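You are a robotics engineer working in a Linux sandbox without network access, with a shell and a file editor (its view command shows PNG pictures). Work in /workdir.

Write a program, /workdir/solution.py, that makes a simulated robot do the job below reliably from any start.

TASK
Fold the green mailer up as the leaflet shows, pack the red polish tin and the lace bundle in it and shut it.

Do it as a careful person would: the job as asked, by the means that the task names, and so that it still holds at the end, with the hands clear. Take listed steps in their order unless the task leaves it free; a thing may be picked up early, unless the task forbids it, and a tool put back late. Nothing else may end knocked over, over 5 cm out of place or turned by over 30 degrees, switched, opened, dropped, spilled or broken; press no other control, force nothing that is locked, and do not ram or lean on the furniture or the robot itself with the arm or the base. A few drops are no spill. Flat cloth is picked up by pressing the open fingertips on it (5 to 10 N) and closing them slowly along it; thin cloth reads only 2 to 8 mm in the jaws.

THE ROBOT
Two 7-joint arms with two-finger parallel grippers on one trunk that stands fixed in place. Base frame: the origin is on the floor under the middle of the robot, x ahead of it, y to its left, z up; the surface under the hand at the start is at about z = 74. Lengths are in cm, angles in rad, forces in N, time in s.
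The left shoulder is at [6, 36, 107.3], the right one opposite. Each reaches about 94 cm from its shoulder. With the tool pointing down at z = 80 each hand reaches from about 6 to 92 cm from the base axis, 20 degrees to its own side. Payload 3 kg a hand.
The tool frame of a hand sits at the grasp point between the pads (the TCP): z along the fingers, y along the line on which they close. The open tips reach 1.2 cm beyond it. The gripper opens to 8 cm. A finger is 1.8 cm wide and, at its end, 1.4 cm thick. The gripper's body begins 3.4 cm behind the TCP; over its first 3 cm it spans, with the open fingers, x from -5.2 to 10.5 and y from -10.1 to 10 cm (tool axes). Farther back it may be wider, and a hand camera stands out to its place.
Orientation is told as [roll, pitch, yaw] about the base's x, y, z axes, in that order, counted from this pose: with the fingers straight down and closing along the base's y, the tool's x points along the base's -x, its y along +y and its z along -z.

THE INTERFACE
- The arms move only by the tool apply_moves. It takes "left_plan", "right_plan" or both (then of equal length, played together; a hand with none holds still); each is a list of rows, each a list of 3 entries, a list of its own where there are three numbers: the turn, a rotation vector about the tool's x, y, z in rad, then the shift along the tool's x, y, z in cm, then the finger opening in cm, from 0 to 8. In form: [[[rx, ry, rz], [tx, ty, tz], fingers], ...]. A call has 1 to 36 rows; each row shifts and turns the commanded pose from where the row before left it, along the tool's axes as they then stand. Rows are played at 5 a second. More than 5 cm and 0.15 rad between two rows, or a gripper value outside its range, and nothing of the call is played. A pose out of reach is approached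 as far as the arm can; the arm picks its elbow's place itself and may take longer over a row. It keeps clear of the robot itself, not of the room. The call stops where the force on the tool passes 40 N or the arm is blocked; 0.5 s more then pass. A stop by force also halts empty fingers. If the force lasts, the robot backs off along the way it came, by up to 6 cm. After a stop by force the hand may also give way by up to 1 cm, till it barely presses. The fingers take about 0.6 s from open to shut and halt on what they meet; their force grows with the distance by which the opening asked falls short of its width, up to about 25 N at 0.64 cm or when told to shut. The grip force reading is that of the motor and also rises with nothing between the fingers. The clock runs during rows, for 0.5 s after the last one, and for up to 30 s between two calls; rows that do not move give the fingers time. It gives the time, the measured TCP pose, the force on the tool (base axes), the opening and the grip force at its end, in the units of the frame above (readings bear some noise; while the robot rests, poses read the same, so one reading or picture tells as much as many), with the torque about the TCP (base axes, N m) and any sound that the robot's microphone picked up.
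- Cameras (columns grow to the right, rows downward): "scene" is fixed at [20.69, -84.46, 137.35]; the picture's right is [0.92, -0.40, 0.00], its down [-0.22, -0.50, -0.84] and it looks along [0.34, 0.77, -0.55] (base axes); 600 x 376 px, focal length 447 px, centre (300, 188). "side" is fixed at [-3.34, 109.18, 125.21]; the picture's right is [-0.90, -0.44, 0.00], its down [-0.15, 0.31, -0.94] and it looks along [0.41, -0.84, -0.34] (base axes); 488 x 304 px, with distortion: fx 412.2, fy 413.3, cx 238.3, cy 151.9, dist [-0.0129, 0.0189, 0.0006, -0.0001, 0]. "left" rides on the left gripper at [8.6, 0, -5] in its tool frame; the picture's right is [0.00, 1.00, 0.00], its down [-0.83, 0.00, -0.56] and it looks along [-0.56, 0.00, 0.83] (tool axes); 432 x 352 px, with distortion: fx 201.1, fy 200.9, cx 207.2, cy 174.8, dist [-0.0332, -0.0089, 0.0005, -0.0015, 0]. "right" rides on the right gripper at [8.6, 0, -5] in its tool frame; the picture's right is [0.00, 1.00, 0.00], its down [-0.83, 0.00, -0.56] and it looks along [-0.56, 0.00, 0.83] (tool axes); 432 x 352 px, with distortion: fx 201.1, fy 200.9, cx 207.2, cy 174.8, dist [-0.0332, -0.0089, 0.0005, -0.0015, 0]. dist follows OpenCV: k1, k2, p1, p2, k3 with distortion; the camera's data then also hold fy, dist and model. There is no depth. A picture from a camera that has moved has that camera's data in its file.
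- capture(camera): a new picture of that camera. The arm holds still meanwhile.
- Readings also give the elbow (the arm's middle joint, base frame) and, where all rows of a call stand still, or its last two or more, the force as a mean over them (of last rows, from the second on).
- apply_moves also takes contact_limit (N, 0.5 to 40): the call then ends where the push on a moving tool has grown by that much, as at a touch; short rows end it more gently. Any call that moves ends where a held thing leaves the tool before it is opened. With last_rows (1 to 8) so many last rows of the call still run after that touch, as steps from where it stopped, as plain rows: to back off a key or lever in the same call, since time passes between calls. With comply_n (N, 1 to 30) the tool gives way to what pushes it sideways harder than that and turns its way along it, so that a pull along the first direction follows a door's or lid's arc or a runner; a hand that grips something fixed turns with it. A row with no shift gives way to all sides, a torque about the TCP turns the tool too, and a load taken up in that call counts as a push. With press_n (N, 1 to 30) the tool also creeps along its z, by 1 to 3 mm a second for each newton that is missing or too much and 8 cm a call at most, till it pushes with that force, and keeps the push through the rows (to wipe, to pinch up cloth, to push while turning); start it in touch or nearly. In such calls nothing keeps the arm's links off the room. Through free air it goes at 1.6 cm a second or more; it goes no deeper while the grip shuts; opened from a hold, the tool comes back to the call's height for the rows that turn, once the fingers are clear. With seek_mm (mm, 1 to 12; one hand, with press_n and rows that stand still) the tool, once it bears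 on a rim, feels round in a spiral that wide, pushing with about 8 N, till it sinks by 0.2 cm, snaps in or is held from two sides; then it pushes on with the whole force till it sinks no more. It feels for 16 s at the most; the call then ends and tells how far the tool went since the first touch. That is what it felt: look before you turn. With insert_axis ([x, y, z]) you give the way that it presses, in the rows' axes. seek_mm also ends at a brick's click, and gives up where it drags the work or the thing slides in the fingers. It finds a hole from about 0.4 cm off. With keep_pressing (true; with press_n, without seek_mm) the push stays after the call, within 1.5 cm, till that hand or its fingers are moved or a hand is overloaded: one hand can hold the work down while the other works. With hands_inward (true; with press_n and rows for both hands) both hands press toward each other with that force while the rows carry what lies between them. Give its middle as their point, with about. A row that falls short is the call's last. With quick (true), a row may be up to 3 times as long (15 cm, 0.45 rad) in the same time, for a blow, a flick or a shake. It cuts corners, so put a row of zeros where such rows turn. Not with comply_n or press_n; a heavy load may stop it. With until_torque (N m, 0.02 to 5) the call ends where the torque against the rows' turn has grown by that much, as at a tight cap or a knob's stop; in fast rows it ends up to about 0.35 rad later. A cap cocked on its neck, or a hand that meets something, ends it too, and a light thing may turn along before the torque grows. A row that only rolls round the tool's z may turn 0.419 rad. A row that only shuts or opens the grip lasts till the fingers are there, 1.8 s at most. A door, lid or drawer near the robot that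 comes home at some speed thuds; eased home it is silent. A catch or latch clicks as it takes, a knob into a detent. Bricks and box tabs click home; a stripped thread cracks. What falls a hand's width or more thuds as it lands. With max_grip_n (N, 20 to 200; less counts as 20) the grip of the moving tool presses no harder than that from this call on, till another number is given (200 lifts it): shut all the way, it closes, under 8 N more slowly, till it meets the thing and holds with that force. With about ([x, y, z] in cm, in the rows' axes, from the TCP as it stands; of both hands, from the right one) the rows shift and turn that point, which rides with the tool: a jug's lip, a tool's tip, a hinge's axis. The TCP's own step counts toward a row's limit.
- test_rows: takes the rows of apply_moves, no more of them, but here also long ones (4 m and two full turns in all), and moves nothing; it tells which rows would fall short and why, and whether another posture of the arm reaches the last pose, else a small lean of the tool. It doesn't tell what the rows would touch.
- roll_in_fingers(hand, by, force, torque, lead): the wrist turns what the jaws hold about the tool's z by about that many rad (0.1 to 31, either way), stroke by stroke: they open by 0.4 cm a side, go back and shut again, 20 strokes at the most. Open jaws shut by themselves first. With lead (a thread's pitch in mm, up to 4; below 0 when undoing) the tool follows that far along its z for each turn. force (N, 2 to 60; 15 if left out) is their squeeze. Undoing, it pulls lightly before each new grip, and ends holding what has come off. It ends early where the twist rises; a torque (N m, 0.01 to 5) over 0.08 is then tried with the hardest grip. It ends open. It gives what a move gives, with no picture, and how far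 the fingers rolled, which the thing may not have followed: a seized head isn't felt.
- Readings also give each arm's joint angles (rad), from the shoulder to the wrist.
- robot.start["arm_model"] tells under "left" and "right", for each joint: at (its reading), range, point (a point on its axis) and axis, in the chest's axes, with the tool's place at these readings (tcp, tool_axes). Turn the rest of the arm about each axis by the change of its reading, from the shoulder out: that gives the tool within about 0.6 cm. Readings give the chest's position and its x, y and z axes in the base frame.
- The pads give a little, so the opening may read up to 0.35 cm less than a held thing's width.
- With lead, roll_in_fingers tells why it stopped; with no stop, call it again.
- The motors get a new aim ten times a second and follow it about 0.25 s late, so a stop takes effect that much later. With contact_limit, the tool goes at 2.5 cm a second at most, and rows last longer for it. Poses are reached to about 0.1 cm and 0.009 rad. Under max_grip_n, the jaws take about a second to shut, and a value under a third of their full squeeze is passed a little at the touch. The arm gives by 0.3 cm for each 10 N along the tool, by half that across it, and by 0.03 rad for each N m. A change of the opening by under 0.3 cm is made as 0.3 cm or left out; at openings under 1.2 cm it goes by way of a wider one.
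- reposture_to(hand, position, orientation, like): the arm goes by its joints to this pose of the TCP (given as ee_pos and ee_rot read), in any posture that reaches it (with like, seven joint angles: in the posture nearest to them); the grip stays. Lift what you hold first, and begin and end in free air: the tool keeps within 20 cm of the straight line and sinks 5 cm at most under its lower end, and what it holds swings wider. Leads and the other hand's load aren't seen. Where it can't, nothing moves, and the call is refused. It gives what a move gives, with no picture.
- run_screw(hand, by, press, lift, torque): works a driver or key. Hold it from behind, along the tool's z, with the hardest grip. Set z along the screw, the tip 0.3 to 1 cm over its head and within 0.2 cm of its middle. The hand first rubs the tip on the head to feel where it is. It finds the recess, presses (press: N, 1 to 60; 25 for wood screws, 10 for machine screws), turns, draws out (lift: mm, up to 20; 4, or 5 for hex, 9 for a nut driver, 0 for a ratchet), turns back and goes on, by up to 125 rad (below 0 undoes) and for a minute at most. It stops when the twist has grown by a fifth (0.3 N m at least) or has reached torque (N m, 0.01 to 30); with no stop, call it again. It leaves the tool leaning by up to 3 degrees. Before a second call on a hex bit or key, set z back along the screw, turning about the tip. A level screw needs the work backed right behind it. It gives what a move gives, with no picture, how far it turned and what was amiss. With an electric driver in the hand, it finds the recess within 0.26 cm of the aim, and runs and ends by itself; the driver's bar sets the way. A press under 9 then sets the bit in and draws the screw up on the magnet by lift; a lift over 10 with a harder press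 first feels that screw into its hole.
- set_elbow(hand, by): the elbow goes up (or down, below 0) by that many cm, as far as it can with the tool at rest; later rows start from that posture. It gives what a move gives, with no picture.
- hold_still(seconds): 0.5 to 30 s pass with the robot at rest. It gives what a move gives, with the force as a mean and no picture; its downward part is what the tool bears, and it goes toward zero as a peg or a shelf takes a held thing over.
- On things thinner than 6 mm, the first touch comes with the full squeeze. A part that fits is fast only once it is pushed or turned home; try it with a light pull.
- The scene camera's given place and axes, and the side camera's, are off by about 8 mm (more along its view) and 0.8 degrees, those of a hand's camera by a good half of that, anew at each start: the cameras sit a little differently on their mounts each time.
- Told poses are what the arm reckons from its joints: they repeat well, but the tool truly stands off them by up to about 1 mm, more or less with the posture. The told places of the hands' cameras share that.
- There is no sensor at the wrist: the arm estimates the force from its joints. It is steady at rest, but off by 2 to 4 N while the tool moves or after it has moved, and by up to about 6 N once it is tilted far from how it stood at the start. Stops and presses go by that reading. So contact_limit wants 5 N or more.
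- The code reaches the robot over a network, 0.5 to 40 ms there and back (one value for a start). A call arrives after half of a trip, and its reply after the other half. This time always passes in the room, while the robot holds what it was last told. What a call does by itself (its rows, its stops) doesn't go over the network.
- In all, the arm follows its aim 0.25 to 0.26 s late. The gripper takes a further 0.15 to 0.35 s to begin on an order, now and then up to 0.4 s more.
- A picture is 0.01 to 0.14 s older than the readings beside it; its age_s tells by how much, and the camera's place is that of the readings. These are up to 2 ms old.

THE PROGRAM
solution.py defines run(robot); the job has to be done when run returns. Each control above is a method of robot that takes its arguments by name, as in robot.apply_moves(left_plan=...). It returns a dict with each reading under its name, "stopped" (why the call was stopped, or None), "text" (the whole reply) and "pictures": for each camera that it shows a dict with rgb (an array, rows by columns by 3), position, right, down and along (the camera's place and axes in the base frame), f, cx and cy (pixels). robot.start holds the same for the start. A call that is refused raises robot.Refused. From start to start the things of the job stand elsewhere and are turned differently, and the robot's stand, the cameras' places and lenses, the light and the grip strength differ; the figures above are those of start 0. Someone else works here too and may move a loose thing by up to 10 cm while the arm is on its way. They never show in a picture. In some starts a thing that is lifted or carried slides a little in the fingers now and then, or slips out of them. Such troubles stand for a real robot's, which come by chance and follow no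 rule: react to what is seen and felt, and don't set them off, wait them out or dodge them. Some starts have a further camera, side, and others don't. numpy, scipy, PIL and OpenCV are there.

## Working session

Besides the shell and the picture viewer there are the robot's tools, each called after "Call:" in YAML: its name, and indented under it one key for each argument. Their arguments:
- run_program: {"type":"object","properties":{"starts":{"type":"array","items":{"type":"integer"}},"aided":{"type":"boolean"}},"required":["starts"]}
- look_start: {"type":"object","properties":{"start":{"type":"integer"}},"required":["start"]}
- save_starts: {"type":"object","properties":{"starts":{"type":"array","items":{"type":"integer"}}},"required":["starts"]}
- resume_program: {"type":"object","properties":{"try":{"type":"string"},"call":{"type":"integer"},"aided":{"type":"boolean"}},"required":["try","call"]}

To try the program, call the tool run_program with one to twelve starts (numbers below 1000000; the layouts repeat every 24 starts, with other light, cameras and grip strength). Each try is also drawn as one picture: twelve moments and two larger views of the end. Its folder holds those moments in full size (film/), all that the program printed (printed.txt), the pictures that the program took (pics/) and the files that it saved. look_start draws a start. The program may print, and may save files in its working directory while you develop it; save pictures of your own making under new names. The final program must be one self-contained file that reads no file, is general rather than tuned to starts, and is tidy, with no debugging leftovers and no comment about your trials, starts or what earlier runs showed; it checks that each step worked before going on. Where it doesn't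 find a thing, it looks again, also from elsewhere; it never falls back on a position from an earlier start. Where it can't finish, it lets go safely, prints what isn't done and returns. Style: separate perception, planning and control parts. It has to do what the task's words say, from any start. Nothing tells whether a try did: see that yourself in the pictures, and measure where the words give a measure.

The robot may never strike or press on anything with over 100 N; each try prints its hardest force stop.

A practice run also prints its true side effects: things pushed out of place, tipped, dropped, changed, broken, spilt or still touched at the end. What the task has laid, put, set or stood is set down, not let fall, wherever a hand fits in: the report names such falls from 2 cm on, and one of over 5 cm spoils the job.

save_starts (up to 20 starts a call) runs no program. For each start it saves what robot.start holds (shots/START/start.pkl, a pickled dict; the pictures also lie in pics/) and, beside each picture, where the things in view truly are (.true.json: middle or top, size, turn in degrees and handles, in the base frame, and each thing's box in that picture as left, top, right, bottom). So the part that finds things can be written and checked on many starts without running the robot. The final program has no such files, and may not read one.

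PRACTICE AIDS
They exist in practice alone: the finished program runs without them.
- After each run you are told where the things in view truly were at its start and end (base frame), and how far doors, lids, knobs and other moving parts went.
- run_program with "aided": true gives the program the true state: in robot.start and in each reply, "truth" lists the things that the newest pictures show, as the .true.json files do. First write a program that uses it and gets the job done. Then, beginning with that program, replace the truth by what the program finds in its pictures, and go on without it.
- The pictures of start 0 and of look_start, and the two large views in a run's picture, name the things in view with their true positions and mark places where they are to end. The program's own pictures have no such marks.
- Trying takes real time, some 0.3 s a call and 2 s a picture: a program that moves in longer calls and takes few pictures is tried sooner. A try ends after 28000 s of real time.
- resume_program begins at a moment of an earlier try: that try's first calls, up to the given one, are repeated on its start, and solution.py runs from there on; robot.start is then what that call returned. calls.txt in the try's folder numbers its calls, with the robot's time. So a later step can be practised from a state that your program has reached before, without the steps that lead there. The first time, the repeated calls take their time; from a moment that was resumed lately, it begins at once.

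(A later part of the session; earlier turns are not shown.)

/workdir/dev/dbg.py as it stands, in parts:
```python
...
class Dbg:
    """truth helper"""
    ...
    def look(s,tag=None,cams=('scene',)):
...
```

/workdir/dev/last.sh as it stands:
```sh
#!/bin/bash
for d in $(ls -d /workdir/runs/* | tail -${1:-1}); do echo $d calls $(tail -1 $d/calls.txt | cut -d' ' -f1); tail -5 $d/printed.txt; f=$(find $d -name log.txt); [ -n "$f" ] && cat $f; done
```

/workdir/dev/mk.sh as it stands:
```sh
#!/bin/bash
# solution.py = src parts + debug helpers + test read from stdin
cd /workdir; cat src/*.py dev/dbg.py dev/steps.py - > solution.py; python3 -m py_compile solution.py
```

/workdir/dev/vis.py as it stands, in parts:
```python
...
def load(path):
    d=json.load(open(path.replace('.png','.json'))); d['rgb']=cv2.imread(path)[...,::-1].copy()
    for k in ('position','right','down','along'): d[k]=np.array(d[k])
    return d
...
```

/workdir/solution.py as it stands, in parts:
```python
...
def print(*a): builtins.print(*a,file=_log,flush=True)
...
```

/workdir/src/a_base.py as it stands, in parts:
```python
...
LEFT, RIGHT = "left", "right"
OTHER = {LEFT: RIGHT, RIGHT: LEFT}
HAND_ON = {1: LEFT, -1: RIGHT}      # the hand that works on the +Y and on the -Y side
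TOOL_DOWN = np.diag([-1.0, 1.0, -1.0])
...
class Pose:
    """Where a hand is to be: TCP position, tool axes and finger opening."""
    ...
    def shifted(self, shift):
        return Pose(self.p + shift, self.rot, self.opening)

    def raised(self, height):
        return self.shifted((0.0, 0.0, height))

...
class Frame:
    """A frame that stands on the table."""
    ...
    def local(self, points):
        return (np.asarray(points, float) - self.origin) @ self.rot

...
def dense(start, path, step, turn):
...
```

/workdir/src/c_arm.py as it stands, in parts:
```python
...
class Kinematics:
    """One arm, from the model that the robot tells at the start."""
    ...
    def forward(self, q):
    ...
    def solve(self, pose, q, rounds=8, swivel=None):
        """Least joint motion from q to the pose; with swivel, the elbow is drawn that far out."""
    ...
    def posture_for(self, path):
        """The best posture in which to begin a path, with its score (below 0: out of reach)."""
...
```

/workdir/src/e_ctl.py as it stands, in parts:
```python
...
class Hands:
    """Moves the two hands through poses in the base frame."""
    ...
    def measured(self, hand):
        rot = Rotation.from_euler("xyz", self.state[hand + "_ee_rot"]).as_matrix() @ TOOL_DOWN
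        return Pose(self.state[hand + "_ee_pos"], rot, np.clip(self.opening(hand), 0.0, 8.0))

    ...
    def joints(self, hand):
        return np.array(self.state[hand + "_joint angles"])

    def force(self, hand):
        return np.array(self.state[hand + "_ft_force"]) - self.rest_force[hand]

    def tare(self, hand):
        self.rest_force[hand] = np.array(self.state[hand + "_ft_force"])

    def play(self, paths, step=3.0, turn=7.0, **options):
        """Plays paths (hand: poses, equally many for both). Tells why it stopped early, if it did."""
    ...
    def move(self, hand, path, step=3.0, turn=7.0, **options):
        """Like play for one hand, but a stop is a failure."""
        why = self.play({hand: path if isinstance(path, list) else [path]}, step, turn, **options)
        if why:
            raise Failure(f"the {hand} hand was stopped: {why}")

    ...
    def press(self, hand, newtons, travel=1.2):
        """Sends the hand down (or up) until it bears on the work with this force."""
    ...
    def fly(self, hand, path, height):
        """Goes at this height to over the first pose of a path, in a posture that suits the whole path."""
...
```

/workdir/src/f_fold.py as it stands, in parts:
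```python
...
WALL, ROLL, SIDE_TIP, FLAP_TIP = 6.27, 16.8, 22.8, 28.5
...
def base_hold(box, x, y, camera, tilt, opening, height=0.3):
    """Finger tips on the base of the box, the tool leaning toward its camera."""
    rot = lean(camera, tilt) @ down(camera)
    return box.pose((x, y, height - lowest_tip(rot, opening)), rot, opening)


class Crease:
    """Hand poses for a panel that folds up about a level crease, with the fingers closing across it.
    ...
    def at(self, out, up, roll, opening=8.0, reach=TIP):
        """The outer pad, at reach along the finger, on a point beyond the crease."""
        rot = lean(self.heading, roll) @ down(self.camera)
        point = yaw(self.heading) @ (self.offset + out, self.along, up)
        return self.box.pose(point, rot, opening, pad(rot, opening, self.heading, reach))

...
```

View /workdir/runs/021_start13/film.png

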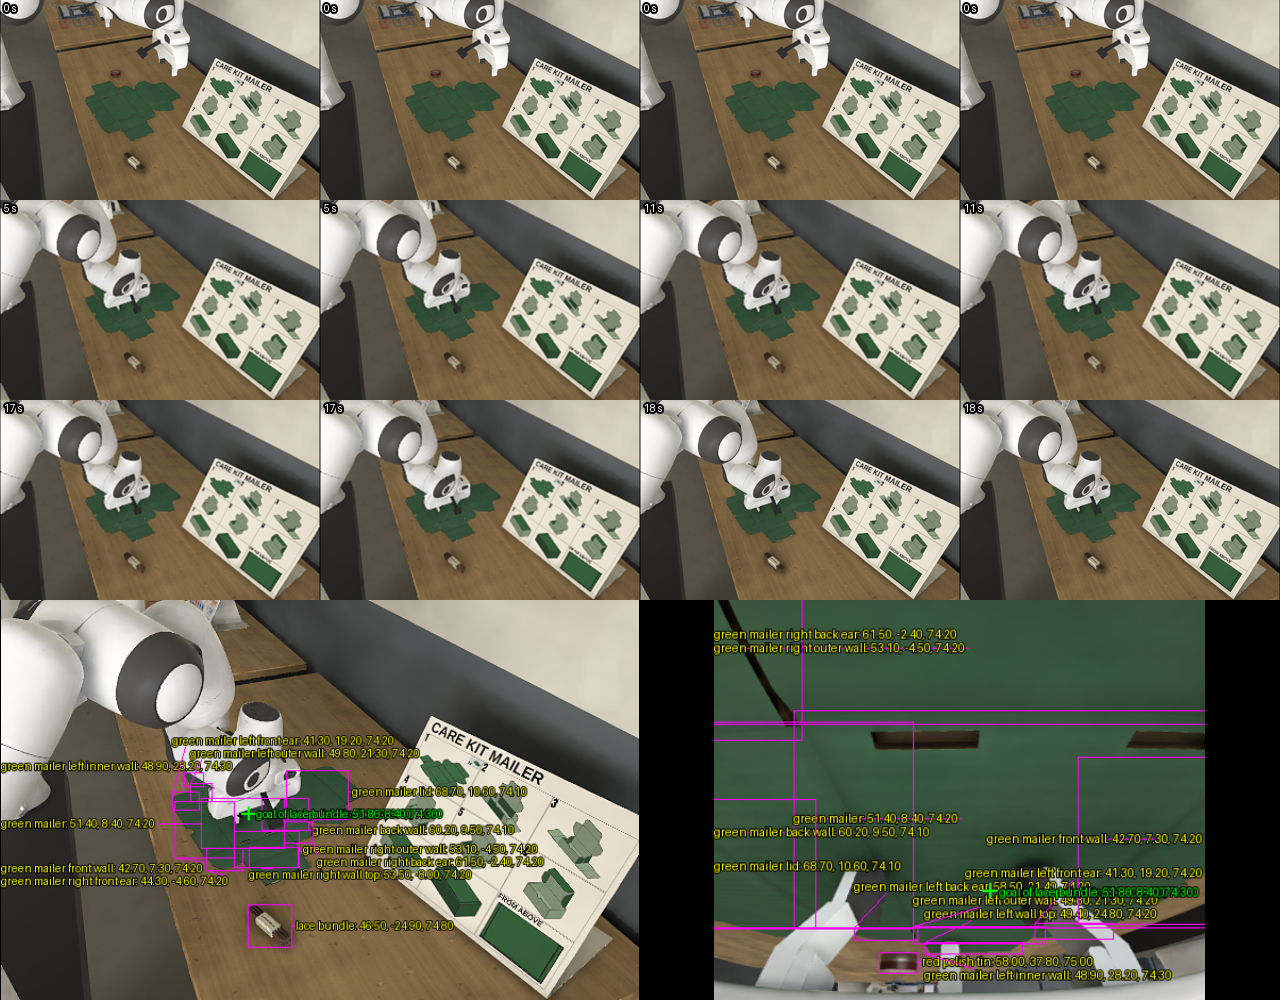

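```bash
cd /workdir; python3 -c "
import cv2,numpy as np
a=[cv2.imread('runs/021_start13/film/'+f) for f in ('05_5s.png','07_11s.png','09_17s.png','11_18s.png')]
print(a[0].shape)
cv2.imwrite('tmp/a.png',np.vstack([np.hstack([i[:280,:420] for i in a[:2]]),np.hstack([i[:280,:420] for i in a[2:]])]))"; cat dev/kin.py | head -30; grep -n "def run" -A6 runs/020_start13/solution.py | head -20; cat runs/020_start13/log.txt
```

```text
(400, 640, 3)
import numpy as np, pickle
from scipy.spatial.transform import Rotation as Rot
from scipy.optimize import least_squares
class Kin:
    def __init__(s,start,h):
        m=start['arm_model'][h]; A=np.array(start['chest axes']).T; c=np.array(start['chest position'])
        s.at=np.array(m['at']); s.lim=np.array(m['range']); s.pt=np.array(m['point'])@A.T+c; s.ax=np.array(m['axis'])@A.T
        s.ax/=np.linalg.norm(s.ax,axis=1)[:,None]; s.tcp=A@np.array(m['tcp'])+c; s.R=A@np.array(m['tool_axes']).T
    def fk(s,q):
        R=np.eye(3); t=np.zeros(3); pts=[]; axs=[]
        for Q,p,a in zip(Rot.from_rotvec(s.ax*(q-s.at)[:,None]).as_matrix(),s.pt,s.ax):
            pts.append(R@p+t); axs.append(R@a); t=t+R@(p-Q@p); R=R@Q
        return R@s.tcp+t,R@s.R,np.array(pts),np.array(axs)
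    def ik(s,p,R,q,pull=None,n=60):
        q=np.array(q,float)
        for i in range(n):
            P,Q,pts,ax=s.fk(q); e=np.r_[(p-P)/30,Rot.from_matrix(R@Q.T).as_rotvec()]
            J=np.vstack([np.cross(ax,P-pts).T/30,ax.T]); Ji=J.T@np.linalg.inv(J@J.T+1e-3*np.eye(6)); d=Ji@e
            if pull is not None and i<n-10: d+=(np.eye(7)-Ji@J)@(pull(q))*.3
            q=np.clip(q+d*min(1,.4/(abs(d).max()+1e-9)),s.lim[:,0],s.lim[:,1])
        return q,np.linalg.norm(e)
    def margin(s,q): return np.minimum(q-s.lim[:,0],s.lim[:,1]-q)
    def best(s,p,R):
        out=[]
        for q7 in (-2.5,-.8,1.):
            nom=np.array([.3,.2,0,2.,0,1.,-.8]); W=np.array([.1,.1,1,0,.3,0,0])
            pull=lambda q:W*(nom-q)+np.maximum(0,.5-(q-s.lim[:,0]))*3-np.maximum(0,.5-(s.lim[:,1]-q))*3
            q,e=s.ik(p,R,np.r_[nom[:6],q7],pull); out.append((e>3e-3,-s.margin(q).min(),q,e))
        return min(out,key=lambda o:o[:2])[2:]
386:    def run(robot):
387-        try: f(robot)
388-        except Exception: print(traceback.format_exc()[-700:])
389-    return run
390-@guarded
391:def run(robot):
392-    H=Hands(robot); D=Dbg(H); M=D.look('start'); s=-1; cam=180; G=Frame((45,10,74),0)
393-    hold=base_hold(M,HANDLE_X,-3*s,-90*s,-90*s,15,6)
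394-    H.fly(LEFT,[hold],100); H.move(LEFT,hold.raised(.7)); H.tare(LEFT); H.move(LEFT,hold,.2); H.press(LEFT,9)
395-    L=lambda y,z,roll=3,**k: side_pad(M,s,cam,(y,z),roll,**k)
396-    grip=handle_grip(M,s,cam,55,0)
397-    H.fly(RIGHT,[L(23.6,1),grip,M.carried(grip,G)],100); H.move(RIGHT,L(23.6,1)); H.tare(RIGHT); H.move(RIGHT,L(23.6,-.03),.25)
start |  | 51.3 9.3 z74.1 yaw7 tilt0 | L[0 0 0]/7.99 R[0 0 0]/7.99 t0
   fly left 0.27 0.15 [-1.17  0.67  1.63  2.31 -0.63  0.82 -0.6 ]
   fly right 0.01 0.02 [-0.59  0.26  1.1   2.11 -0.23  0.91  0.51]
lift | riw=3 row=3 rwt=4 | 51.2 10.0 z74.1 yaw7 tilt0 | L[-1  4  9]/6.01 R[ 0 -5 -1]/7.99 t17
down |  | 51.2 10.0 z74.1 yaw7 tilt0 | L[0 3 9]/6.01 R[2 1 0]/7.99 t19
up | riw=15 row=15 rwt=15 | 51.2 10.2 z74.1 yaw7 tilt0 | L[-3 10 22]/6.05 R[ 0 -2 -2]/7.99 t25
slid | riw=24 rwt=26 | 51.2 10.2 z74.1 yaw7 tilt0 | L[-3  9 22]/6.05 R[-2 -9  4]/7.99 t26
gripped | riw=32 rwt=21 | 51.2 10.2 z74.1 yaw7 tilt0 | L[-2  9 21]/6.05 R[ 0 -4  8]/0.29 t30
free | riw=33 rwt=21 | 51.2 10.2 z74.2 yaw7 tilt0 | L[-1  0 -1]/6.01 R[ 1 -1  1]/0.29 t33
dragged | riw=31 rwt=22 | 45.1 10.0 z74.1 yaw0 tilt0 | L[-1  0 -1]/6.01 R[2 1 0]/0.29 t35
   fly left 0.44 0.40 [-0.12  1.18  1.1   0.92 -0.75  1.74 -0.89]
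lifted | riw=25 row=7 rwt=19 | 45.0 9.8 z74.8 yaw0 tilt3 | L[0 0 0]/7.99 R[0 0 0]/0.25 t40
[70.8, 9.8, 74.8] [25.66 -0.1   0.8 ]
propped | riw=36 rwt=17 | 44.9 10.0 z74.2 yaw0 tilt0 | L[1 0 1]/7.99 R[0 0 0]/0.25 t42
pressed | riw=31 rwt=7 | 44.9 11.1 z74.2 yaw1 tilt0 | L[0 0 0]/7.99 R[ 3  7 -3]/0.68 t46
26 | riw=30 rwt=8 | 44.9 11.1 z74.2 yaw1 tilt0 | L[ 1 -1 -1]/7.99 R[ 2  2 -2]/0.68 t48
50 | riw=30 rwt=8 | 44.9 11.1 z74.2 yaw1 tilt0 | L[ 1 -1  0]/7.99 R[ 2  3 -3]/0.68 t49
74 | riw=30 rwt=8 | 44.9 11.1 z74.2 yaw1 tilt0 | L[ 2 -1 -1]/7.99 R[ 2  4 -4]/0.68 t51
98 | riw=30 rwt=8 | 44.9 11.1 z74.2 yaw1 tilt0 | L[ 2  0 -1]/7.99 R[ 1  4 -2]/0.68 t53
122 | riw=30 rwt=8 | 44.9 11.1 z74.2 yaw1 tilt0 | L[ 2  0 -2]/7.99 R[ 0  3 -1]/0.68 t55
146 | riw=30 rwt=8 | 44.9 11.1 z74.2 yaw1 tilt0 | L[ 2 -2 -1]/7.99 R[ 1  4 -1]/0.68 t56
released | riw=30 rwt=7 | 44.9 11.1 z74.2 yaw1 tilt0 | L[1 0 0]/7.99 R[ 0  2 -1]/0.68 t61
```

View /workdir/tmp/a.png

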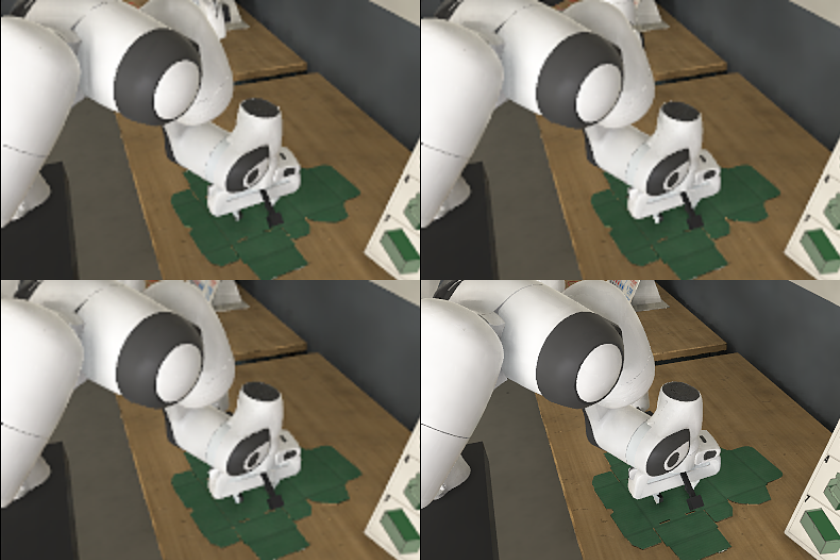

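```bash
cd /workdir; cat > tmp/t.py <<'E'
import pickle,sys
exec(open('src/a_base.py').read()+open('src/c_arm.py').read()+open('src/f_fold.py').read())
np.set_printoptions(precision=2,suppress=True,linewidth=160)
st=pickle.load(open('shots/13/start.pkl','rb'))
K={h:Kinematics(st,h) for h in OTHER}
print(K[LEFT].limits.T)
M=Frame((51.3,9.3,74),7)
for h,q,p in ((RIGHT,[-0.31,0.56,1.1,1.91,-0.37,0.84,-0.77],base_hold(M,2.5,-3,-90,15,6)),(LEFT,[-1.54,0.97,1.81,2.39,-0.96,1.24,0.96],Crease(M,90,ROLL,-2.5,180).at(5.6,0,3))):
    q=np.array(q); P=K[h].forward(q)[0]
    for x in dense(Pose(P,p.rot,0),[p],3,9): q,e,pts=K[h].solve(x,q)
    print(h,q,e); print(np.c_[pts,K[h].forward(q)[3]]); print(p.p)
E
python3 tmp/t.py
```

```text
[[-2.86 -1.73 -2.86  0.1  -2.86 -0.58 -3.65]
 [ 2.86  1.73  2.86  3.04  2.86  3.12  2.08]]
right [ 0.    0.94  0.67  1.87 -0.68  0.45 -0.65] 1.1014012298920417e-05
[[  6.01 -35.99 107.31   0.     0.     1.  ]
 [  6.01 -35.99 107.31  -0.     1.     0.  ]
 [ 31.56 -35.95 125.9    0.81   0.     0.59]
 [ 35.34 -30.8  120.69  -0.37   0.78   0.51]
 [ 50.34  -6.34  93.87   0.2    0.6   -0.78]
 [ 50.34  -6.34  93.87  -0.86   0.49   0.16]
 [ 54.51   3.75  85.35  -0.03   0.26  -0.97]]
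[54.18  6.32 75.69]
left [-1.13  1.07  1.1   2.35 -1.47  0.85  1.18] 1.1258070559363131e-05
[[  6.01  36.01 107.31   0.     0.    -1.  ]
 [  6.01  36.01 107.31  -0.9    0.43   0.  ]
 [ 17.97  61.08 122.37  -0.38  -0.79  -0.48]
 [ 25.37  59.56 119.04  -0.23   0.58  -0.78]
 [ 47.09  36.67  95.66  -0.37   0.69   0.62]
 [ 47.09  36.67  95.66   0.87   0.49  -0.02]
 [ 51.46  28.45  85.39  -0.01   0.05   1.  ]]
[51.53 27.94 75.41]
```

```bash
cd /workdir; dev/mk.sh <<'E'
@guarded
def run(robot):
    H=Hands(robot); D=Dbg(H); D.look('x')
    for h in OTHER: print(h,H.joints(h),H.measured(h).p,H.state[h+'_ft_force'],H.state[h+'_wrist_torque']); print(H.arm[h].forward(H.joints(h))[2][3:])
    for i in range(4):
        r=H.play({LEFT:[H.aim[LEFT].raised(.3)]}); print(r,*[H.state[h+'_ft_force'] for h in OTHER],H.measured(RIGHT).p,H.joints(RIGHT))
    D.look('y',('scene','side','left','right'))
E
```

```text
(no output)
```

Call:
resume_program:
  try: "021_start13"
  call: 10
  aided: true

```text
start 13: the program ran to its end; ended at 20 s after 9 calls; force stops 1, the hardest at 40 N; side effects: wm box back is still touched; picture: runs/022_start13/film.png
truly, at the start (base frame, cm): green mailer middle [51.3, 9.3, 74.1], turned -83.0 degrees; red polish tin middle [58.0, 37.8, 75.0], turned -47.0 degrees; green mailer inside top [51.7, 9.4, 74.3], turned -83.0 degrees; lace bundle middle [46.5, -24.9, 74.8], turned -71.0 degrees; green mailer right back ear middle [61.3, -1.5, 74.1], turned to 0.0 degrees (shut 90.0, open 0.0); green mailer right inner wall middle [53.7, -10.4, 74.1], turned to 0.0 degrees (shut 90.0, open 0.0); green mailer right wall top middle [53.3, -7.0, 74.1], turned to 0.0 degrees (shut 90.0, open 0.0); green mailer right lid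 wing middle [70.0, 0.5, 74.1], turned to 0.0 degrees (shut 90.0, open 0.0); green mailer right outer wall middle [52.8, -3.6, 74.1], turned to -0.0 degrees (shut 90.0, open 0.0); green mailer left inner wall middle [48.8, 29.1, 74.1], turned to 0.0 degrees (shut 90.0, open 0.0); green mailer left wall top middle [49.2, 25.7, 74.1], turned to 0.0 degrees (shut 90.0, open 0.0); green mailer left back ear middle [58.4, 22.3, 74.1], turned to 0.0 degrees (shut 90.0, open 0.0); green mailer left outer wall middle [49.7, 22.2, 74.1], turned to -0.0 degrees (shut 90.0, open 0.0); leaflet middle [84.8, -32.5, 87.3], turned -77.0 degrees; green mailer left lid wing middle [67.3, 22.4, 74.1], turned to 0.0 degrees (shut 90.0, open 0.0); green mailer right front ear middle [44.1, -3.6, 74.1], turned to -0.0 degrees (shut 90.0, open 0.0)
truly, at the end (base frame, cm): green mailer middle [51.4, 8.4, 74.1], turned -83.0 degrees; red polish tin middle [58.0, 37.8, 75.0], turned -47.0 degrees; green mailer inside top [51.8, 8.4, 74.3], turned -83.0 degrees; lace bundle middle [46.5, -24.9, 74.8], turned -71.0 degrees; green mailer left inner wall middle [48.9, 28.1, 74.2], turned to 0.0 degrees (shut 90.0, open 0.0); green mailer left wall top middle [49.4, 24.7, 74.2], turned to 0.0 degrees (shut 90.0, open 0.0); green mailer back wall middle [60.2, 9.5, 74.1], turned to -0.0 degrees (shut 90.0, open 0.0); green mailer left outer wall middle [49.8, 21.3, 74.2], turned to 0.3 degrees (shut 90.0, open 0.0); green mailer left back ear middle [58.5, 21.4, 74.2], turned to 0.0 degrees (shut 90.0, open 0.0); green mailer right outer wall middle [53.1, -4.5, 74.2], turned to 0.0 degrees (shut 90.0, open 0.0); green mailer right back ear middle [61.5, -2.4, 74.2], turned to 0.0 degrees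 (shut 90.0, open 0.0); green mailer front wall middle [42.7, 7.3, 74.2], turned to 0.0 degrees (shut 90.0, open 0.0); green mailer left front ear middle [41.3, 19.2, 74.2], turned to 0.0 degrees (shut 90.0, open 0.0); green mailer right wall top middle [53.5, -8.0, 74.2], turned to 0.0 degrees (shut 90.0, open 0.0); green mailer right front ear middle [44.3, -4.6, 74.2], turned to 0.0 degrees (shut 90.0, open 0.0); green mailer lid middle [68.7, 10.6, 74.2], turned to 0.0 degrees (shut 90.0, open 0.0)
truly, parts that move: green mailer right back ear turns from 90 (shut) to 0 (open) degrees: 0 at the start, 0 to 0 on the way, 0 at the end; green mailer right inner wall turns from 90 (shut) to 0 (open) degrees: 0 at the start, 0 to 0 on the way, -0 at the end; green mailer right wall top turns from 90 (shut) to 0 (open) degrees: 0 at the start, 0 to 0 on the way, 0 at the end; green mailer right lid wing turns from 90 (shut) to 0 (open) degrees: 0 at the start, 0 to 0 on the way, 0 at the end; green mailer right outer wall turns from 90 (shut) to 0 (open) degrees: -0 at the start, -0 to -0 on the way, 0 at the end; green mailer left inner wall turns from 90 (shut) to 0 (open) degrees: 0 at the start, 0 to 0 on the way, 0 at the end; green mailer left wall top turns from 90 (shut) to 0 (open) degrees: 0 at the start, 0 to 0 on the way, 0 at the end; green mailer left back ear turns from 90 (shut) to 0 (open) degrees: 0 at the start, 0 to 0 on the way, 0 at the end
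```

```bash
cd /workdir; dev/last.sh
```

```text
/workdir/runs/022_start13 calls 19
x |  | 51.4 8.9 z74.1 yaw7 tilt0 | L[ 1 11  4]/7.99 R[-1 -4  7]/6.01 t17
left [-1.11  1.04  1.08  2.35 -1.46  0.83  1.18] [51.54 28.27 75.48] [-0.7, 11.3, 4.2] [0.22, 0.27, 0.18]
[[ 25.41  59.1  119.82]
 [ 47.1   36.85  95.8 ]
 [ 47.1   36.85  95.8 ]
 [ 51.53  28.76  85.45]]
right [ 0.35  0.78  0.34  1.92 -0.02  0.35 -1.09] [54.2   6.31 75.73] [-0.4, -3.8, 7.1] [0.05, 0.03, 0.19]
[[ 31.12 -23.78 124.2 ]
 [ 47.54  -3.82  94.64]
 [ 47.54  -3.82  94.64]
 [ 54.46   3.79  85.36]]
stopped in row 1 (right hand): the force on the tool passed its limit at 40 N (the readings are from after the stop); the commanded pose is now the measured one [-1.7, 2.3, 1.9] [0.9, 1.5, 1.0] [54.17  6.29 75.75] [ 0.35  0.78  0.35  1.92 -0.02  0.35 -1.09]
None [-0.6, 3.4, -1.1] [0.7, 1.4, 0.3] [54.2   6.26 75.75] [ 0.35  0.78  0.35  1.92 -0.02  0.35 -1.09]
None [-0.2, 2.4, -2.3] [0.7, 1.3, 0.3] [54.2   6.28 75.75] [ 0.35  0.78  0.35  1.92 -0.02  0.35 -1.09]
None [0.8, 3.7, -1.4] [0.7, 1.3, 0.3] [54.21  6.27 75.75] [ 0.35  0.78  0.35  1.92 -0.02  0.35 -1.09]
y |  | 51.4 8.4 z74.1 yaw7 tilt0 | L[ 1  4 -1]/7.99 R[1 1 0]/6.01 t20
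```

```bash
cd /workdir; dev/mk.sh <<'E'
@guarded
def run(robot):
    H=Hands(robot); D=Dbg(H); M=D.look('x'); me,ot=LEFT,RIGHT
    H.aim[ot]=H.aim[ot].raised(-.25)
    def F(t): print('  ',t,*[np.array(H.state[h+'_ft_force']) for h in OTHER],H.measured(ot).p,H.measured(me).p)
    for i in range(4):
        r=H.play({me:[H.aim[me].raised(.05)]}); F(r and r[:32])
        if r: break
    for k,(n,push,st) in enumerate([(9,5.65,.4),(9,5.65,.1),(9,5.8,.4),(16,5.75,.4),(9,5.65,.4),(9,5.65,.4)]):
        C=Crease(D.look(),90,ROLL,-2.5,180)
        H.move(me,[H.aim[me].shifted((0,1.2,0)),C.at(6.8,.5,3)],1); C.box=M=D.look()
        if k==4:
            H.move(ot,H.aim[ot].raised(8)); hold=base_hold(M,2.5,-3,-90,15,6); o=hold.raised(8); sc,q=H.arm[ot].posture_for([o,hold])
            H.state=robot.reposture_to(hand=ot,position=o.p.tolist(),orientation=Rotation.from_matrix(o.rot@TOOL_DOWN.T).as_euler('xyz').tolist(),like=q.tolist()); H.aim[ot]=H.measured(ot); H.move(ot,hold.raised(.7)); H.tare(ot); H.move(ot,hold,.2); print(H.joints(ot))
        H.press(ot,n); H.move(me,C.at(6.8,-.03,3),.25); H.move(me,C.at(push,-.03,3),.2); F((n,push,st))
        r=H.play({me:[C.at(push-.05,.6,3),C.at(push-.2,1.6,3)]},st); F(r and r[:32]); D.look(k)
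E
```

```text
(no output)
```

Call:
resume_program:
  try: "021_start13"
  call: 10
  aided: true

```text
start 13: the program ran to its end; ended at 63 s after 53 calls; force stops 1, the hardest at 40 N; side effects: wm box is still touched; wm box back is still touched; wm box left inner is still touched; picture: runs/023_start13/film.png
truly, at the start (base frame, cm): green mailer middle [51.3, 9.3, 74.1], turned -83.0 degrees; red polish tin middle [58.0, 37.8, 75.0], turned -47.0 degrees; green mailer inside top [51.7, 9.4, 74.3], turned -83.0 degrees; lace bundle middle [46.5, -24.9, 74.8], turned -71.0 degrees; green mailer right back ear middle [61.3, -1.5, 74.1], turned to 0.0 degrees (shut 90.0, open 0.0); green mailer right inner wall middle [53.7, -10.4, 74.1], turned to 0.0 degrees (shut 90.0, open 0.0); green mailer right wall top middle [53.3, -7.0, 74.1], turned to 0.0 degrees (shut 90.0, open 0.0); green mailer right lid wing middle [70.0, 0.5, 74.1], turned to 0.0 degrees (shut 90.0, open 0.0); green mailer right outer wall middle [52.8, -3.6, 74.1], turned to -0.0 degrees (shut 90.0, open 0.0); green mailer left inner wall middle [48.8, 29.1, 74.1], turned to 0.0 degrees (shut 90.0, open 0.0); green mailer left wall top middle [49.2, 25.7, 74.1], turned to 0.0 degrees (shut 90.0, open 0.0); green mailer left back ear middle [58.4, 22.3, 74.1], turned to 0.0 degrees (shut 90.0, open 0.0); green mailer left outer wall middle [49.7, 22.2, 74.1], turned to -0.0 degrees (shut 90.0, open 0.0); leaflet middle [84.8, -32.5, 87.3], turned -77.0 degrees; green mailer left lid wing middle [67.3, 22.4, 74.1], turned to 0.0 degrees (shut 90.0, open 0.0); green mailer right front ear middle [44.1, -3.6, 74.1], turned to -0.0 degrees (shut 90.0, open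 0.0)
truly, at the end (base frame, cm): green mailer middle [52.2, 4.8, 74.1], turned -83.0 degrees; red polish tin middle [58.0, 37.8, 75.0], turned -47.0 degrees; green mailer inside top [52.6, 4.8, 74.3], turned -83.0 degrees; lace bundle middle [46.5, -24.9, 74.8], turned -71.0 degrees; green mailer left inner wall middle [49.7, 24.5, 75.1], turned to 4.5 degrees (shut 90.0, open 0.0); green mailer left wall top middle [50.1, 21.1, 74.5], turned to 4.8 degrees (shut 90.0, open 0.0); green mailer back wall middle [60.9, 5.9, 74.1], turned to -0.0 degrees (shut 90.0, open 0.0); green mailer left outer wall middle [50.5, 17.7, 74.3], turned to 2.5 degrees (shut 90.0, open 0.0); green mailer left back ear middle [59.3, 17.8, 74.2], turned to 0.0 degrees (shut 90.0, open 0.0); green mailer right outer wall middle [53.9, -8.1, 74.2], turned to 0.0 degrees (shut 90.0, open 0.0); green mailer right back ear middle [62.3, -6.0, 74.2], turned to 0.0 degrees (shut 90.0, open 0.0); green mailer front wall middle [43.5, 3.7, 74.2], turned to 0.1 degrees (shut 90.0, open 0.0); green mailer left front ear middle [42.1, 15.6, 74.2], turned to 0.0 degrees (shut 90.0, open 0.0); green mailer right wall top middle [54.3, -11.6, 74.2], turned to 0.0 degrees (shut 90.0, open 0.0); green mailer right front ear middle [45.1, -8.2, 74.2], turned to 0.0 degrees (shut 90.0, open 0.0); green mailer lid middle [69.5, 7.0, 74.1], turned to 0.0 degrees (shut 90.0, open 0.0)
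truly, parts that move: green mailer right back ear turns from 90 (shut) to 0 (open) degrees: 0 at the start, 0 to 0 on the way, 0 at the end; green mailer right inner wall turns from 90 (shut) to 0 (open) degrees: 0 at the start, 0 to 0 on the way, 0 at the end; green mailer right wall top turns from 90 (shut) to 0 (open) degrees: 0 at the start, 0 to 0 on the way, 0 at the end; green mailer right lid wing turns from 90 (shut) to 0 (open) degrees: 0 at the start, 0 to 0 on the way, 0 at the end; green mailer right outer wall turns from 90 (shut) to 0 (open) degrees: -0 at the start, -0 to -0 on the way, 0 at the end; green mailer left inner wall turns from 90 (shut) to 0 (open) degrees: 0 at the start, 0 to 4.5 on the way, 4.5 at the end; green mailer left wall top turns from 90 (shut) to 0 (open) degrees: 0 at the start, 0 to 4.8 on the way, 4.8 at the end; green mailer left back ear turns from 90 (shut) to 0 (open) degrees: 0 at the start, 0 to 0 on the way, 0 at the end
```

```bash
cd /workdir; dev/last.sh
```

```text
/workdir/runs/023_start13 calls 63
x |  | 51.4 8.9 z74.1 yaw7 tilt0 | L[ 1 11  4]/7.99 R[-1 -4  7]/6.01 t17
   None [0.2 8.4 2.1] [-1.4 -3.5  7. ] [54.18  6.31 75.73] [51.56 28.02 75.5 ]
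   None [0.3 8.5 2. ] [-1.4 -3.5  7.2] [54.18  6.31 75.73] [51.56 28.02 75.5 ]
   None [0.2 6.5 1.3] [-1.5 -3.6  7.3] [54.18  6.31 75.73] [51.56 28.03 75.52]
   None [-0.2  6.6 -0.6] [-1.4 -3.5  7.3] [54.18  6.31 75.73] [51.53 28.06 75.59]
   (9, 5.65, 0.4) [-2.1 13.2 11. ] [-0.9 -3.8  6.4] [54.18  6.32 75.73] [51.66 27.33 75.72]
   None [ 0.3  1.5 -0.5] [-1.2 -3.5  6.8] [54.19  6.35 75.73] [51.62 26.8  76.95]
0 |  | 51.4 8.6 z74.1 yaw7 tilt0 | L[0 1 0]/7.99 R[-2 -3  7]/6.01 t26
   (9, 5.65, 0.1) [-3.3 13.7  7.1] [-0.9 -5.1  8.1] [54.18  6.3  75.73] [51.62 27.35 75.46]
   None [ 0.   8.1 -0.9] [-0.8 -3.6  7.6] [54.17  6.31 75.73] [51.66 26.91 76.9 ]
1 | liw=4 low=2 lwt=4 | 51.6 7.6 z74.1 yaw7 tilt0 | L[ 1  8 -1]/7.99 R[-1 -3  8]/6.01 t34
   (9, 5.8, 0.4) [-3.5 13.9  7.9] [-0.9 -3.9  8. ] [54.24  6.22 75.72] [51.76 26.53 75.48]
   None [ 0.6  8.5 -0.3] [-1.8 -2.8  7.8] [54.23  6.21 75.71] [51.77 26.   76.86]
2 | liw=3 low=2 lwt=3 | 51.8 6.7 z74.1 yaw7 tilt0 | L[2 8 0]/7.99 R[-2 -3  8]/6.01 t40
   (16, 5.75, 0.4) [-3.3 19.6  8.4] [-1.2 -6.1 13.2] [54.29  6.19 75.72] [51.88 25.76 75.47]
   stopped in row 2 (right hand): t [0.7 2.2 0.3] [-0.3  0.4  0.9] [54.19  6.2  75.73] [51.89 25.54 75.51]
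3 |  | 52.0 5.9 z74.1 yaw7 tilt0 | L[1 2 0]/7.99 R[0 0 1]/5.98 t46
[-0.29  1.12  0.93  1.89 -1.08  0.62 -0.5 ]
   (9, 5.65, 0.4) [-1.7 13.6  4.9] [-1.1 -3.9  8.8] [54.97  2.81 75.7 ] [52.06 25.03 75.43]
   None [-2.6  6.2 -0.3] [-2.2 -6.1  9.8] [54.99  2.73 75.7 ] [52.14 24.56 76.94]
4 | liw=4 low=3 lwt=4 | 52.1 5.3 z74.1 yaw7 tilt0 | L[-2  6  0]/7.99 R[-3 -6 10]/6.01 t58
   (9, 5.65, 0.4) [-1.1 12.6  4.7] [-0.4 -5.3  8.9] [55.01  2.75 75.71] [52.22 24.54 75.43]
   None [ 1.3  7.  -0.3] [-0.6 -5.5  9.7] [55.01  2.73 75.73] [52.23 24.05 76.95]
5 | liw=4 low=2 lwt=5 | 52.2 4.8 z74.1 yaw7 tilt0 | L[2 7 0]/7.99 R[-2 -5 10]/6.01 t63
```

```bash
cd /workdir; dev/mk.sh <<'E'
@guarded
def run(robot):
    H=Hands(robot); D=Dbg(H); M=D.look('x'); me,ot=LEFT,RIGHT
    def F(t): print('  ',t,*[M.rot.T@H.force(h) for h in OTHER],H.measured(me).p[2]-H.aim[me].p[2])
    hold=base_hold(M,1,-3,-90,15,5.6); H.fly(ot,[hold],100); H.move(ot,hold.raised(.7)); H.tare(ot); H.move(ot,hold,.2); print(H.joints(ot))
    C=Crease(M,90,ROLL,-1,180); H.fly(me,[C.at(6.8,1,3)],100); H.move(me,C.at(6.8,1,3))
    for k,(n,roll,z) in enumerate([(6,0,-.03),(6,3,-.03),(10,0,-.03),(10,-3,-.1),(15,0,-.03),(6,1,-.15),(6,1,.05),(4,1,-.03),(20,1,-.03)]):
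        C.box=M=D.look()
        # flatten again
        H.move(me,[C.at(7,2,roll),C.at(3.5,2,roll),C.at(3.5,.25,roll),C.at(3.5,1,roll),C.at(6.8,1,roll),C.at(6.8,.5,roll)],.7); H.tare(me)
        H.press(ot,n); H.move(me,C.at(6.8,z,roll),.25); F('down'); H.move(me,C.at(5.65,z,roll),.2); F((n,roll,z))
        r=H.play({me:[C.at(5.6,.6,roll),C.at(5.45,1.6,roll)]},.4); F(r and r[:32]); D.look(k)
E
```

```text
(no output)
```

Call:
run_program:
  starts: [13]
  aided: true

```text
start 13: the program ran to its end; ended at 97 s after 70 calls; force stops 0; side effects: wm box is still touched; wm box left inner is still touched; picture: runs/024_start13/film.png
truly, at the start (base frame, cm): green mailer middle [51.3, 9.3, 74.1], turned -83.0 degrees; red polish tin middle [58.0, 37.8, 75.0], turned -47.0 degrees; green mailer inside top [51.7, 9.4, 74.3], turned -83.0 degrees; lace bundle middle [46.5, -24.9, 74.8], turned -71.0 degrees; green mailer right back ear middle [61.3, -1.5, 74.1], turned to 0.0 degrees (shut 90.0, open 0.0); green mailer right inner wall middle [53.7, -10.4, 74.1], turned to 0.0 degrees (shut 90.0, open 0.0); green mailer right wall top middle [53.3, -7.0, 74.1], turned to 0.0 degrees (shut 90.0, open 0.0); green mailer right lid wing middle [70.0, 0.5, 74.1], turned to 0.0 degrees (shut 90.0, open 0.0); green mailer right outer wall middle [52.8, -3.6, 74.1], turned to -0.0 degrees (shut 90.0, open 0.0); green mailer left inner wall middle [48.8, 29.1, 74.1], turned to 0.0 degrees (shut 90.0, open 0.0); green mailer left wall top middle [49.2, 25.7, 74.1], turned to 0.0 degrees (shut 90.0, open 0.0); green mailer left back ear middle [58.4, 22.3, 74.1], turned to 0.0 degrees (shut 90.0, open 0.0); green mailer left outer wall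 middle [49.7, 22.2, 74.1], turned to -0.0 degrees (shut 90.0, open 0.0); leaflet middle [84.8, -32.5, 87.3], turned -77.0 degrees; green mailer left lid wing middle [67.3, 22.4, 74.1], turned to 0.0 degrees (shut 90.0, open 0.0); green mailer right front ear middle [44.1, -3.6, 74.1], turned to -0.0 degrees (shut 90.0, open 0.0)
truly, at the end (base frame, cm): green mailer middle [52.1, 6.0, 74.1], turned -84.0 degrees; red polish tin middle [58.0, 37.8, 75.0], turned -47.0 degrees; green mailer inside top [52.5, 6.1, 74.3], turned -84.0 degrees; lace bundle middle [46.5, -24.9, 74.8], turned -71.0 degrees; green mailer left inner wall middle [50.1, 25.8, 74.9], turned to 6.8 degrees (shut 90.0, open 0.0); green mailer left wall top middle [50.4, 22.4, 74.2], turned to 6.5 degrees (shut 90.0, open 0.0); green mailer left outer wall middle [50.8, 19.0, 74.1], turned to -0.0 degrees (shut 90.0, open 0.0); green mailer back wall middle [60.9, 6.9, 74.1], turned to 0.0 degrees (shut 90.0, open 0.0); green mailer front wall middle [43.4, 5.2, 74.2], turned to 0.0 degrees (shut 90.0, open 0.0); green mailer left back ear middle [59.5, 18.8, 74.2], turned to 0.0 degrees (shut 90.0, open 0.0); green mailer left front ear middle [42.3, 17.1, 74.2], turned to 0.0 degrees (shut 90.0, open 0.0); green mailer right outer wall middle [53.4, -6.9, 74.2], turned to 0.0 degrees (shut 90.0, open 0.0); green mailer right back ear middle [61.9, -5.0, 74.2], turned to 0.0 degrees (shut 90.0, open 0.0); green mailer right front ear middle [44.7, -6.8, 74.2], turned to 0.0 degrees (shut 90.0, open 0.0); green mailer right wall top middle [53.8, -10.4, 74.2], turned to 0.0 degrees (shut 90.0, open 0.0); green mailer lid middle [69.5, 7.8, 74.1], turned to -0.0 degrees (shut 90.0, open 0.0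)
truly, parts that move: green mailer right back ear turns from 90 (shut) to 0 (open) degrees: 0 at the start, 0 to 0 on the way, 0 at the end; green mailer right inner wall turns from 90 (shut) to 0 (open) degrees: 0 at the start, 0 to 0 on the way, -0 at the end; green mailer right wall top turns from 90 (shut) to 0 (open) degrees: 0 at the start, 0 to 0 on the way, 0 at the end; green mailer right lid wing turns from 90 (shut) to 0 (open) degrees: 0 at the start, 0 to 0 on the way, 0 at the end; green mailer right outer wall turns from 90 (shut) to 0 (open) degrees: -0 at the start, -0 to -0 on the way, 0 at the end; green mailer left inner wall turns from 90 (shut) to 0 (open) degrees: 0 at the start, -0.1 to 6.8 on the way, 6.8 at the end; green mailer left wall top turns from 90 (shut) to 0 (open) degrees: 0 at the start, 0 to 6.5 on the way, 6.5 at the end; green mailer left back ear turns from 90 (shut) to 0 (open) degrees: 0 at the start, 0 to 0 on the way, 0 at the end
```

```bash
cd /workdir; dev/last.sh
```

```text
/workdir/runs/024_start13 calls 70
x |  | 51.3 9.3 z74.1 yaw7 tilt0 | L[0 0 0]/7.99 R[0 0 0]/7.99 t0
   fly right 0.33 0.26 [-0.32  0.5   1.1   1.97 -0.32  0.8  -0.79]
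[ 0.36  0.76  0.34  1.97 -0.    0.32 -1.09]
   fly left 0.73 0.14 [-1.55  1.06  1.84  2.43 -1.01  1.3   1.01]
   down [-2.07  2.06  7.6 ] [-1.5  -1.53  5.4 ] 0.28999999999999204
   (6, 0, -0.03) [0.57 7.99 8.9 ] [-0.98 -3.91  5.7 ] 0.29999999999999716
   None [-0.12  1.53 -0.7 ] [-0.03 -2.72  5.  ] 0.060000000000002274
0 |  | 51.4 8.9 z74.1 yaw7 tilt0 | L[ 0  2 -1]/7.99 R[ 0 -3  5]/5.62 t24
   down [0.92 0.09 3.2 ] [-0.68 -1.43  4.6 ] 0.11230073332272639
   (6, 3, -0.03) [-0.87  7.76  4.3 ] [-0.42 -2.67  4.9 ] 0.09230073332273037
   None [ 0.76  0.41 -0.8 ] [-0.75 -2.83  5.5 ] -0.07769926667725713
1 |  | 51.6 8.3 z74.1 yaw7 tilt0 | L[ 1  0 -1]/7.99 R[-1 -3  6]/5.62 t32
   down [-0.65  2.    8.1 ] [-1.34 -1.85  8.4 ] 0.28999999999999204
   (10, 0, -0.03) [ 0.07 10.07  9.6 ] [-1.7  -5.43  8.7 ] 0.3100000000000023
   None [ 1.48  0.52 -1.2 ] [-1.27 -4.47  8.6 ] -0.009999999999990905
2 |  | 51.7 8.0 z74.1 yaw7 tilt0 | L[ 1  1 -1]/7.99 R[-1 -4  9]/5.62 t41
   down [-5.48  4.52 16.2 ] [-0.68 -3.04  7.9 ] 0.6809883832662678
   (10, -3, -0.1) [-4.76 15.82 17.7 ] [-1.34 -5.88  8.5 ] 0.720988383266274
   None [-1.48 -2.13 -6.7 ] [-0.83 -2.62  8.7 ] -0.029011616733711776
3 |  | 51.8 7.7 z74.1 yaw7 tilt0 | L[-1 -2 -7]/7.99 R[-1 -3  9]/5.62 t50
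   down [-1.55  1.3   6.3 ] [-1.72 -2.51 12.9 ] 0.29999999999999716
   (15, 0, -0.03) [-3.69 11.74  8.7 ] [-1.82 -4.11 13.1 ] 0.3100000000000023
   None [-0.43 -0.25 -1.4 ] [-2.1  -3.97 13.2 ] -0.01999999999999602
4 |  | 51.9 7.5 z74.1 yaw7 tilt0 | L[ 0  0 -1]/7.99 R[-2 -4 13]/5.62 t59
   down [-2.65  2.32  7.7 ] [ 0.62 -1.58  7.  ] 0.2803731400632046
   (6, 1, -0.15) [-1.12 11.01  7.8 ] [-0.92 -3.52  7.1 ] 0.33037314006320173
   None [-0.22  4.96 -2.7 ] [-0.67 -3.14  6.5 ] -0.04962685993680793
5 | liw=4 low=3 lwt=4 | 51.9 7.1 z74.1 yaw7 tilt0 | L[ 0  5 -3]/7.99 R[-1 -3  6]/5.58 t69
   down [-0.34 -0.36  2.5 ] [ 1.3  -0.95  5.4 ] 0.1403731400631898
   (6, 1, 0.05) [-0.68  8.13  2.5 ] [-0.95 -3.01  7.  ] 0.1503731400631949
   None [ 0.35  0.46 -1.1 ] [-0.7  -2.64  6.7 ] 0.0003731400632034365
6 |  | 52.0 6.7 z74.1 yaw6 tilt0 | L[ 0  0 -1]/7.99 R[-1 -3  7]/5.62 t78
   down [-0.55  1.37  5.3 ] [ 0.02 -0.71  4.6 ] 0.20037314006319207
   (4, 1, -0.03) [-0.17  9.38  6.1 ] [-0.31 -3.69  4.9 ] 0.17037314006319093
   None [-0.94  3.32 -1.5 ] [-0.51 -3.67  5.3 ] -0.019626859936806795
7 | liw=3 low=3 lwt=4 | 52.0 6.2 z74.1 yaw6 tilt0 | L[-1  3 -2]/7.99 R[ 0 -4  5]/5.62 t87
   down [-0.66  1.38  4.  ] [-4.84 -4.02 17.6 ] 0.16037314006320003
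   (20, 1, -0.03) [-1.33 13.41  5.7 ] [-4.06 -5.21 16.8 ] 0.19037314006320116
   None [-0.57  8.1   0.  ] [-3.5  -6.68 18.  ] -0.0296268599367977
8 | liw=7 lwt=6 | 52.1 6.0 z74.1 yaw6 tilt0 | L[-1  8  0]/7.99 R[-3 -7 18]/5.62 t98
```

```bash
cd /workdir; dev/mk.sh <<'E'
import itertools
@guarded
def run(robot):
    H=Hands(robot); D=Dbg(H); M=D.look('x'); s=-1 if M.origin[1]<0 else 1; me,ot=HAND_ON[s],HAND_ON[-s]; roll=2.6; k='lr'[s<0]
    hold=base_hold(M,1,-s*3,-90*s,15,5.6); H.fly(ot,[hold],100); H.move(ot,hold.raised(.7)); H.tare(ot); H.move(ot,hold,.2)
    C=Crease(M,90*s,ROLL,-s,180); H.fly(me,[C.at(6.8,1,3)],100); H.move(me,C.at(6.8,1,3))
    for i,(n,z,st,inw) in enumerate(itertools.product((6,14),(-.05,-.3),(.25,1.),(.1,.4))):
        C.box=M=D.look()
        if i%4==3: H.move(ot,hold.raised(.7),.5); hold=base_hold(M,1,-s*3,-90*s,15,5.6); H.move(ot,hold.raised(.7)); H.tare(ot); H.move(ot,hold,.2)
        H.move(me,[C.at(7,2,roll),C.at(3.5,2,roll),C.at(3.5,.25,roll),C.at(3.5,1,roll),C.at(6.8,1,roll),C.at(6.8,.5,roll)],.7); H.tare(me)
        H.press(ot,n); H.move(me,C.at(6.5,z,roll),.25); H.move(me,C.at(5.65,z,roll),.2); f=M.rot.T@H.force(me)
        r=H.play({me:[C.at(5.65-inw/3,.6,roll),C.at(5.65-inw,1.4,roll)]},st); M2=D.look()
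        print(n,z,st,inw,'OK ' if D.a[k+'iw']+D.a[k+'wt']>3 else '-- ','fy %.0f fz %.0f -> %.0f hold %.0f slid %.1f'%(s*f[1],f[2],s*(M.rot.T@H.force(me))[1],H.force(ot)[2],-s*M.local(M2.origin)[1]),r and r[:32] or '')
E
```

```text
(no output)
```

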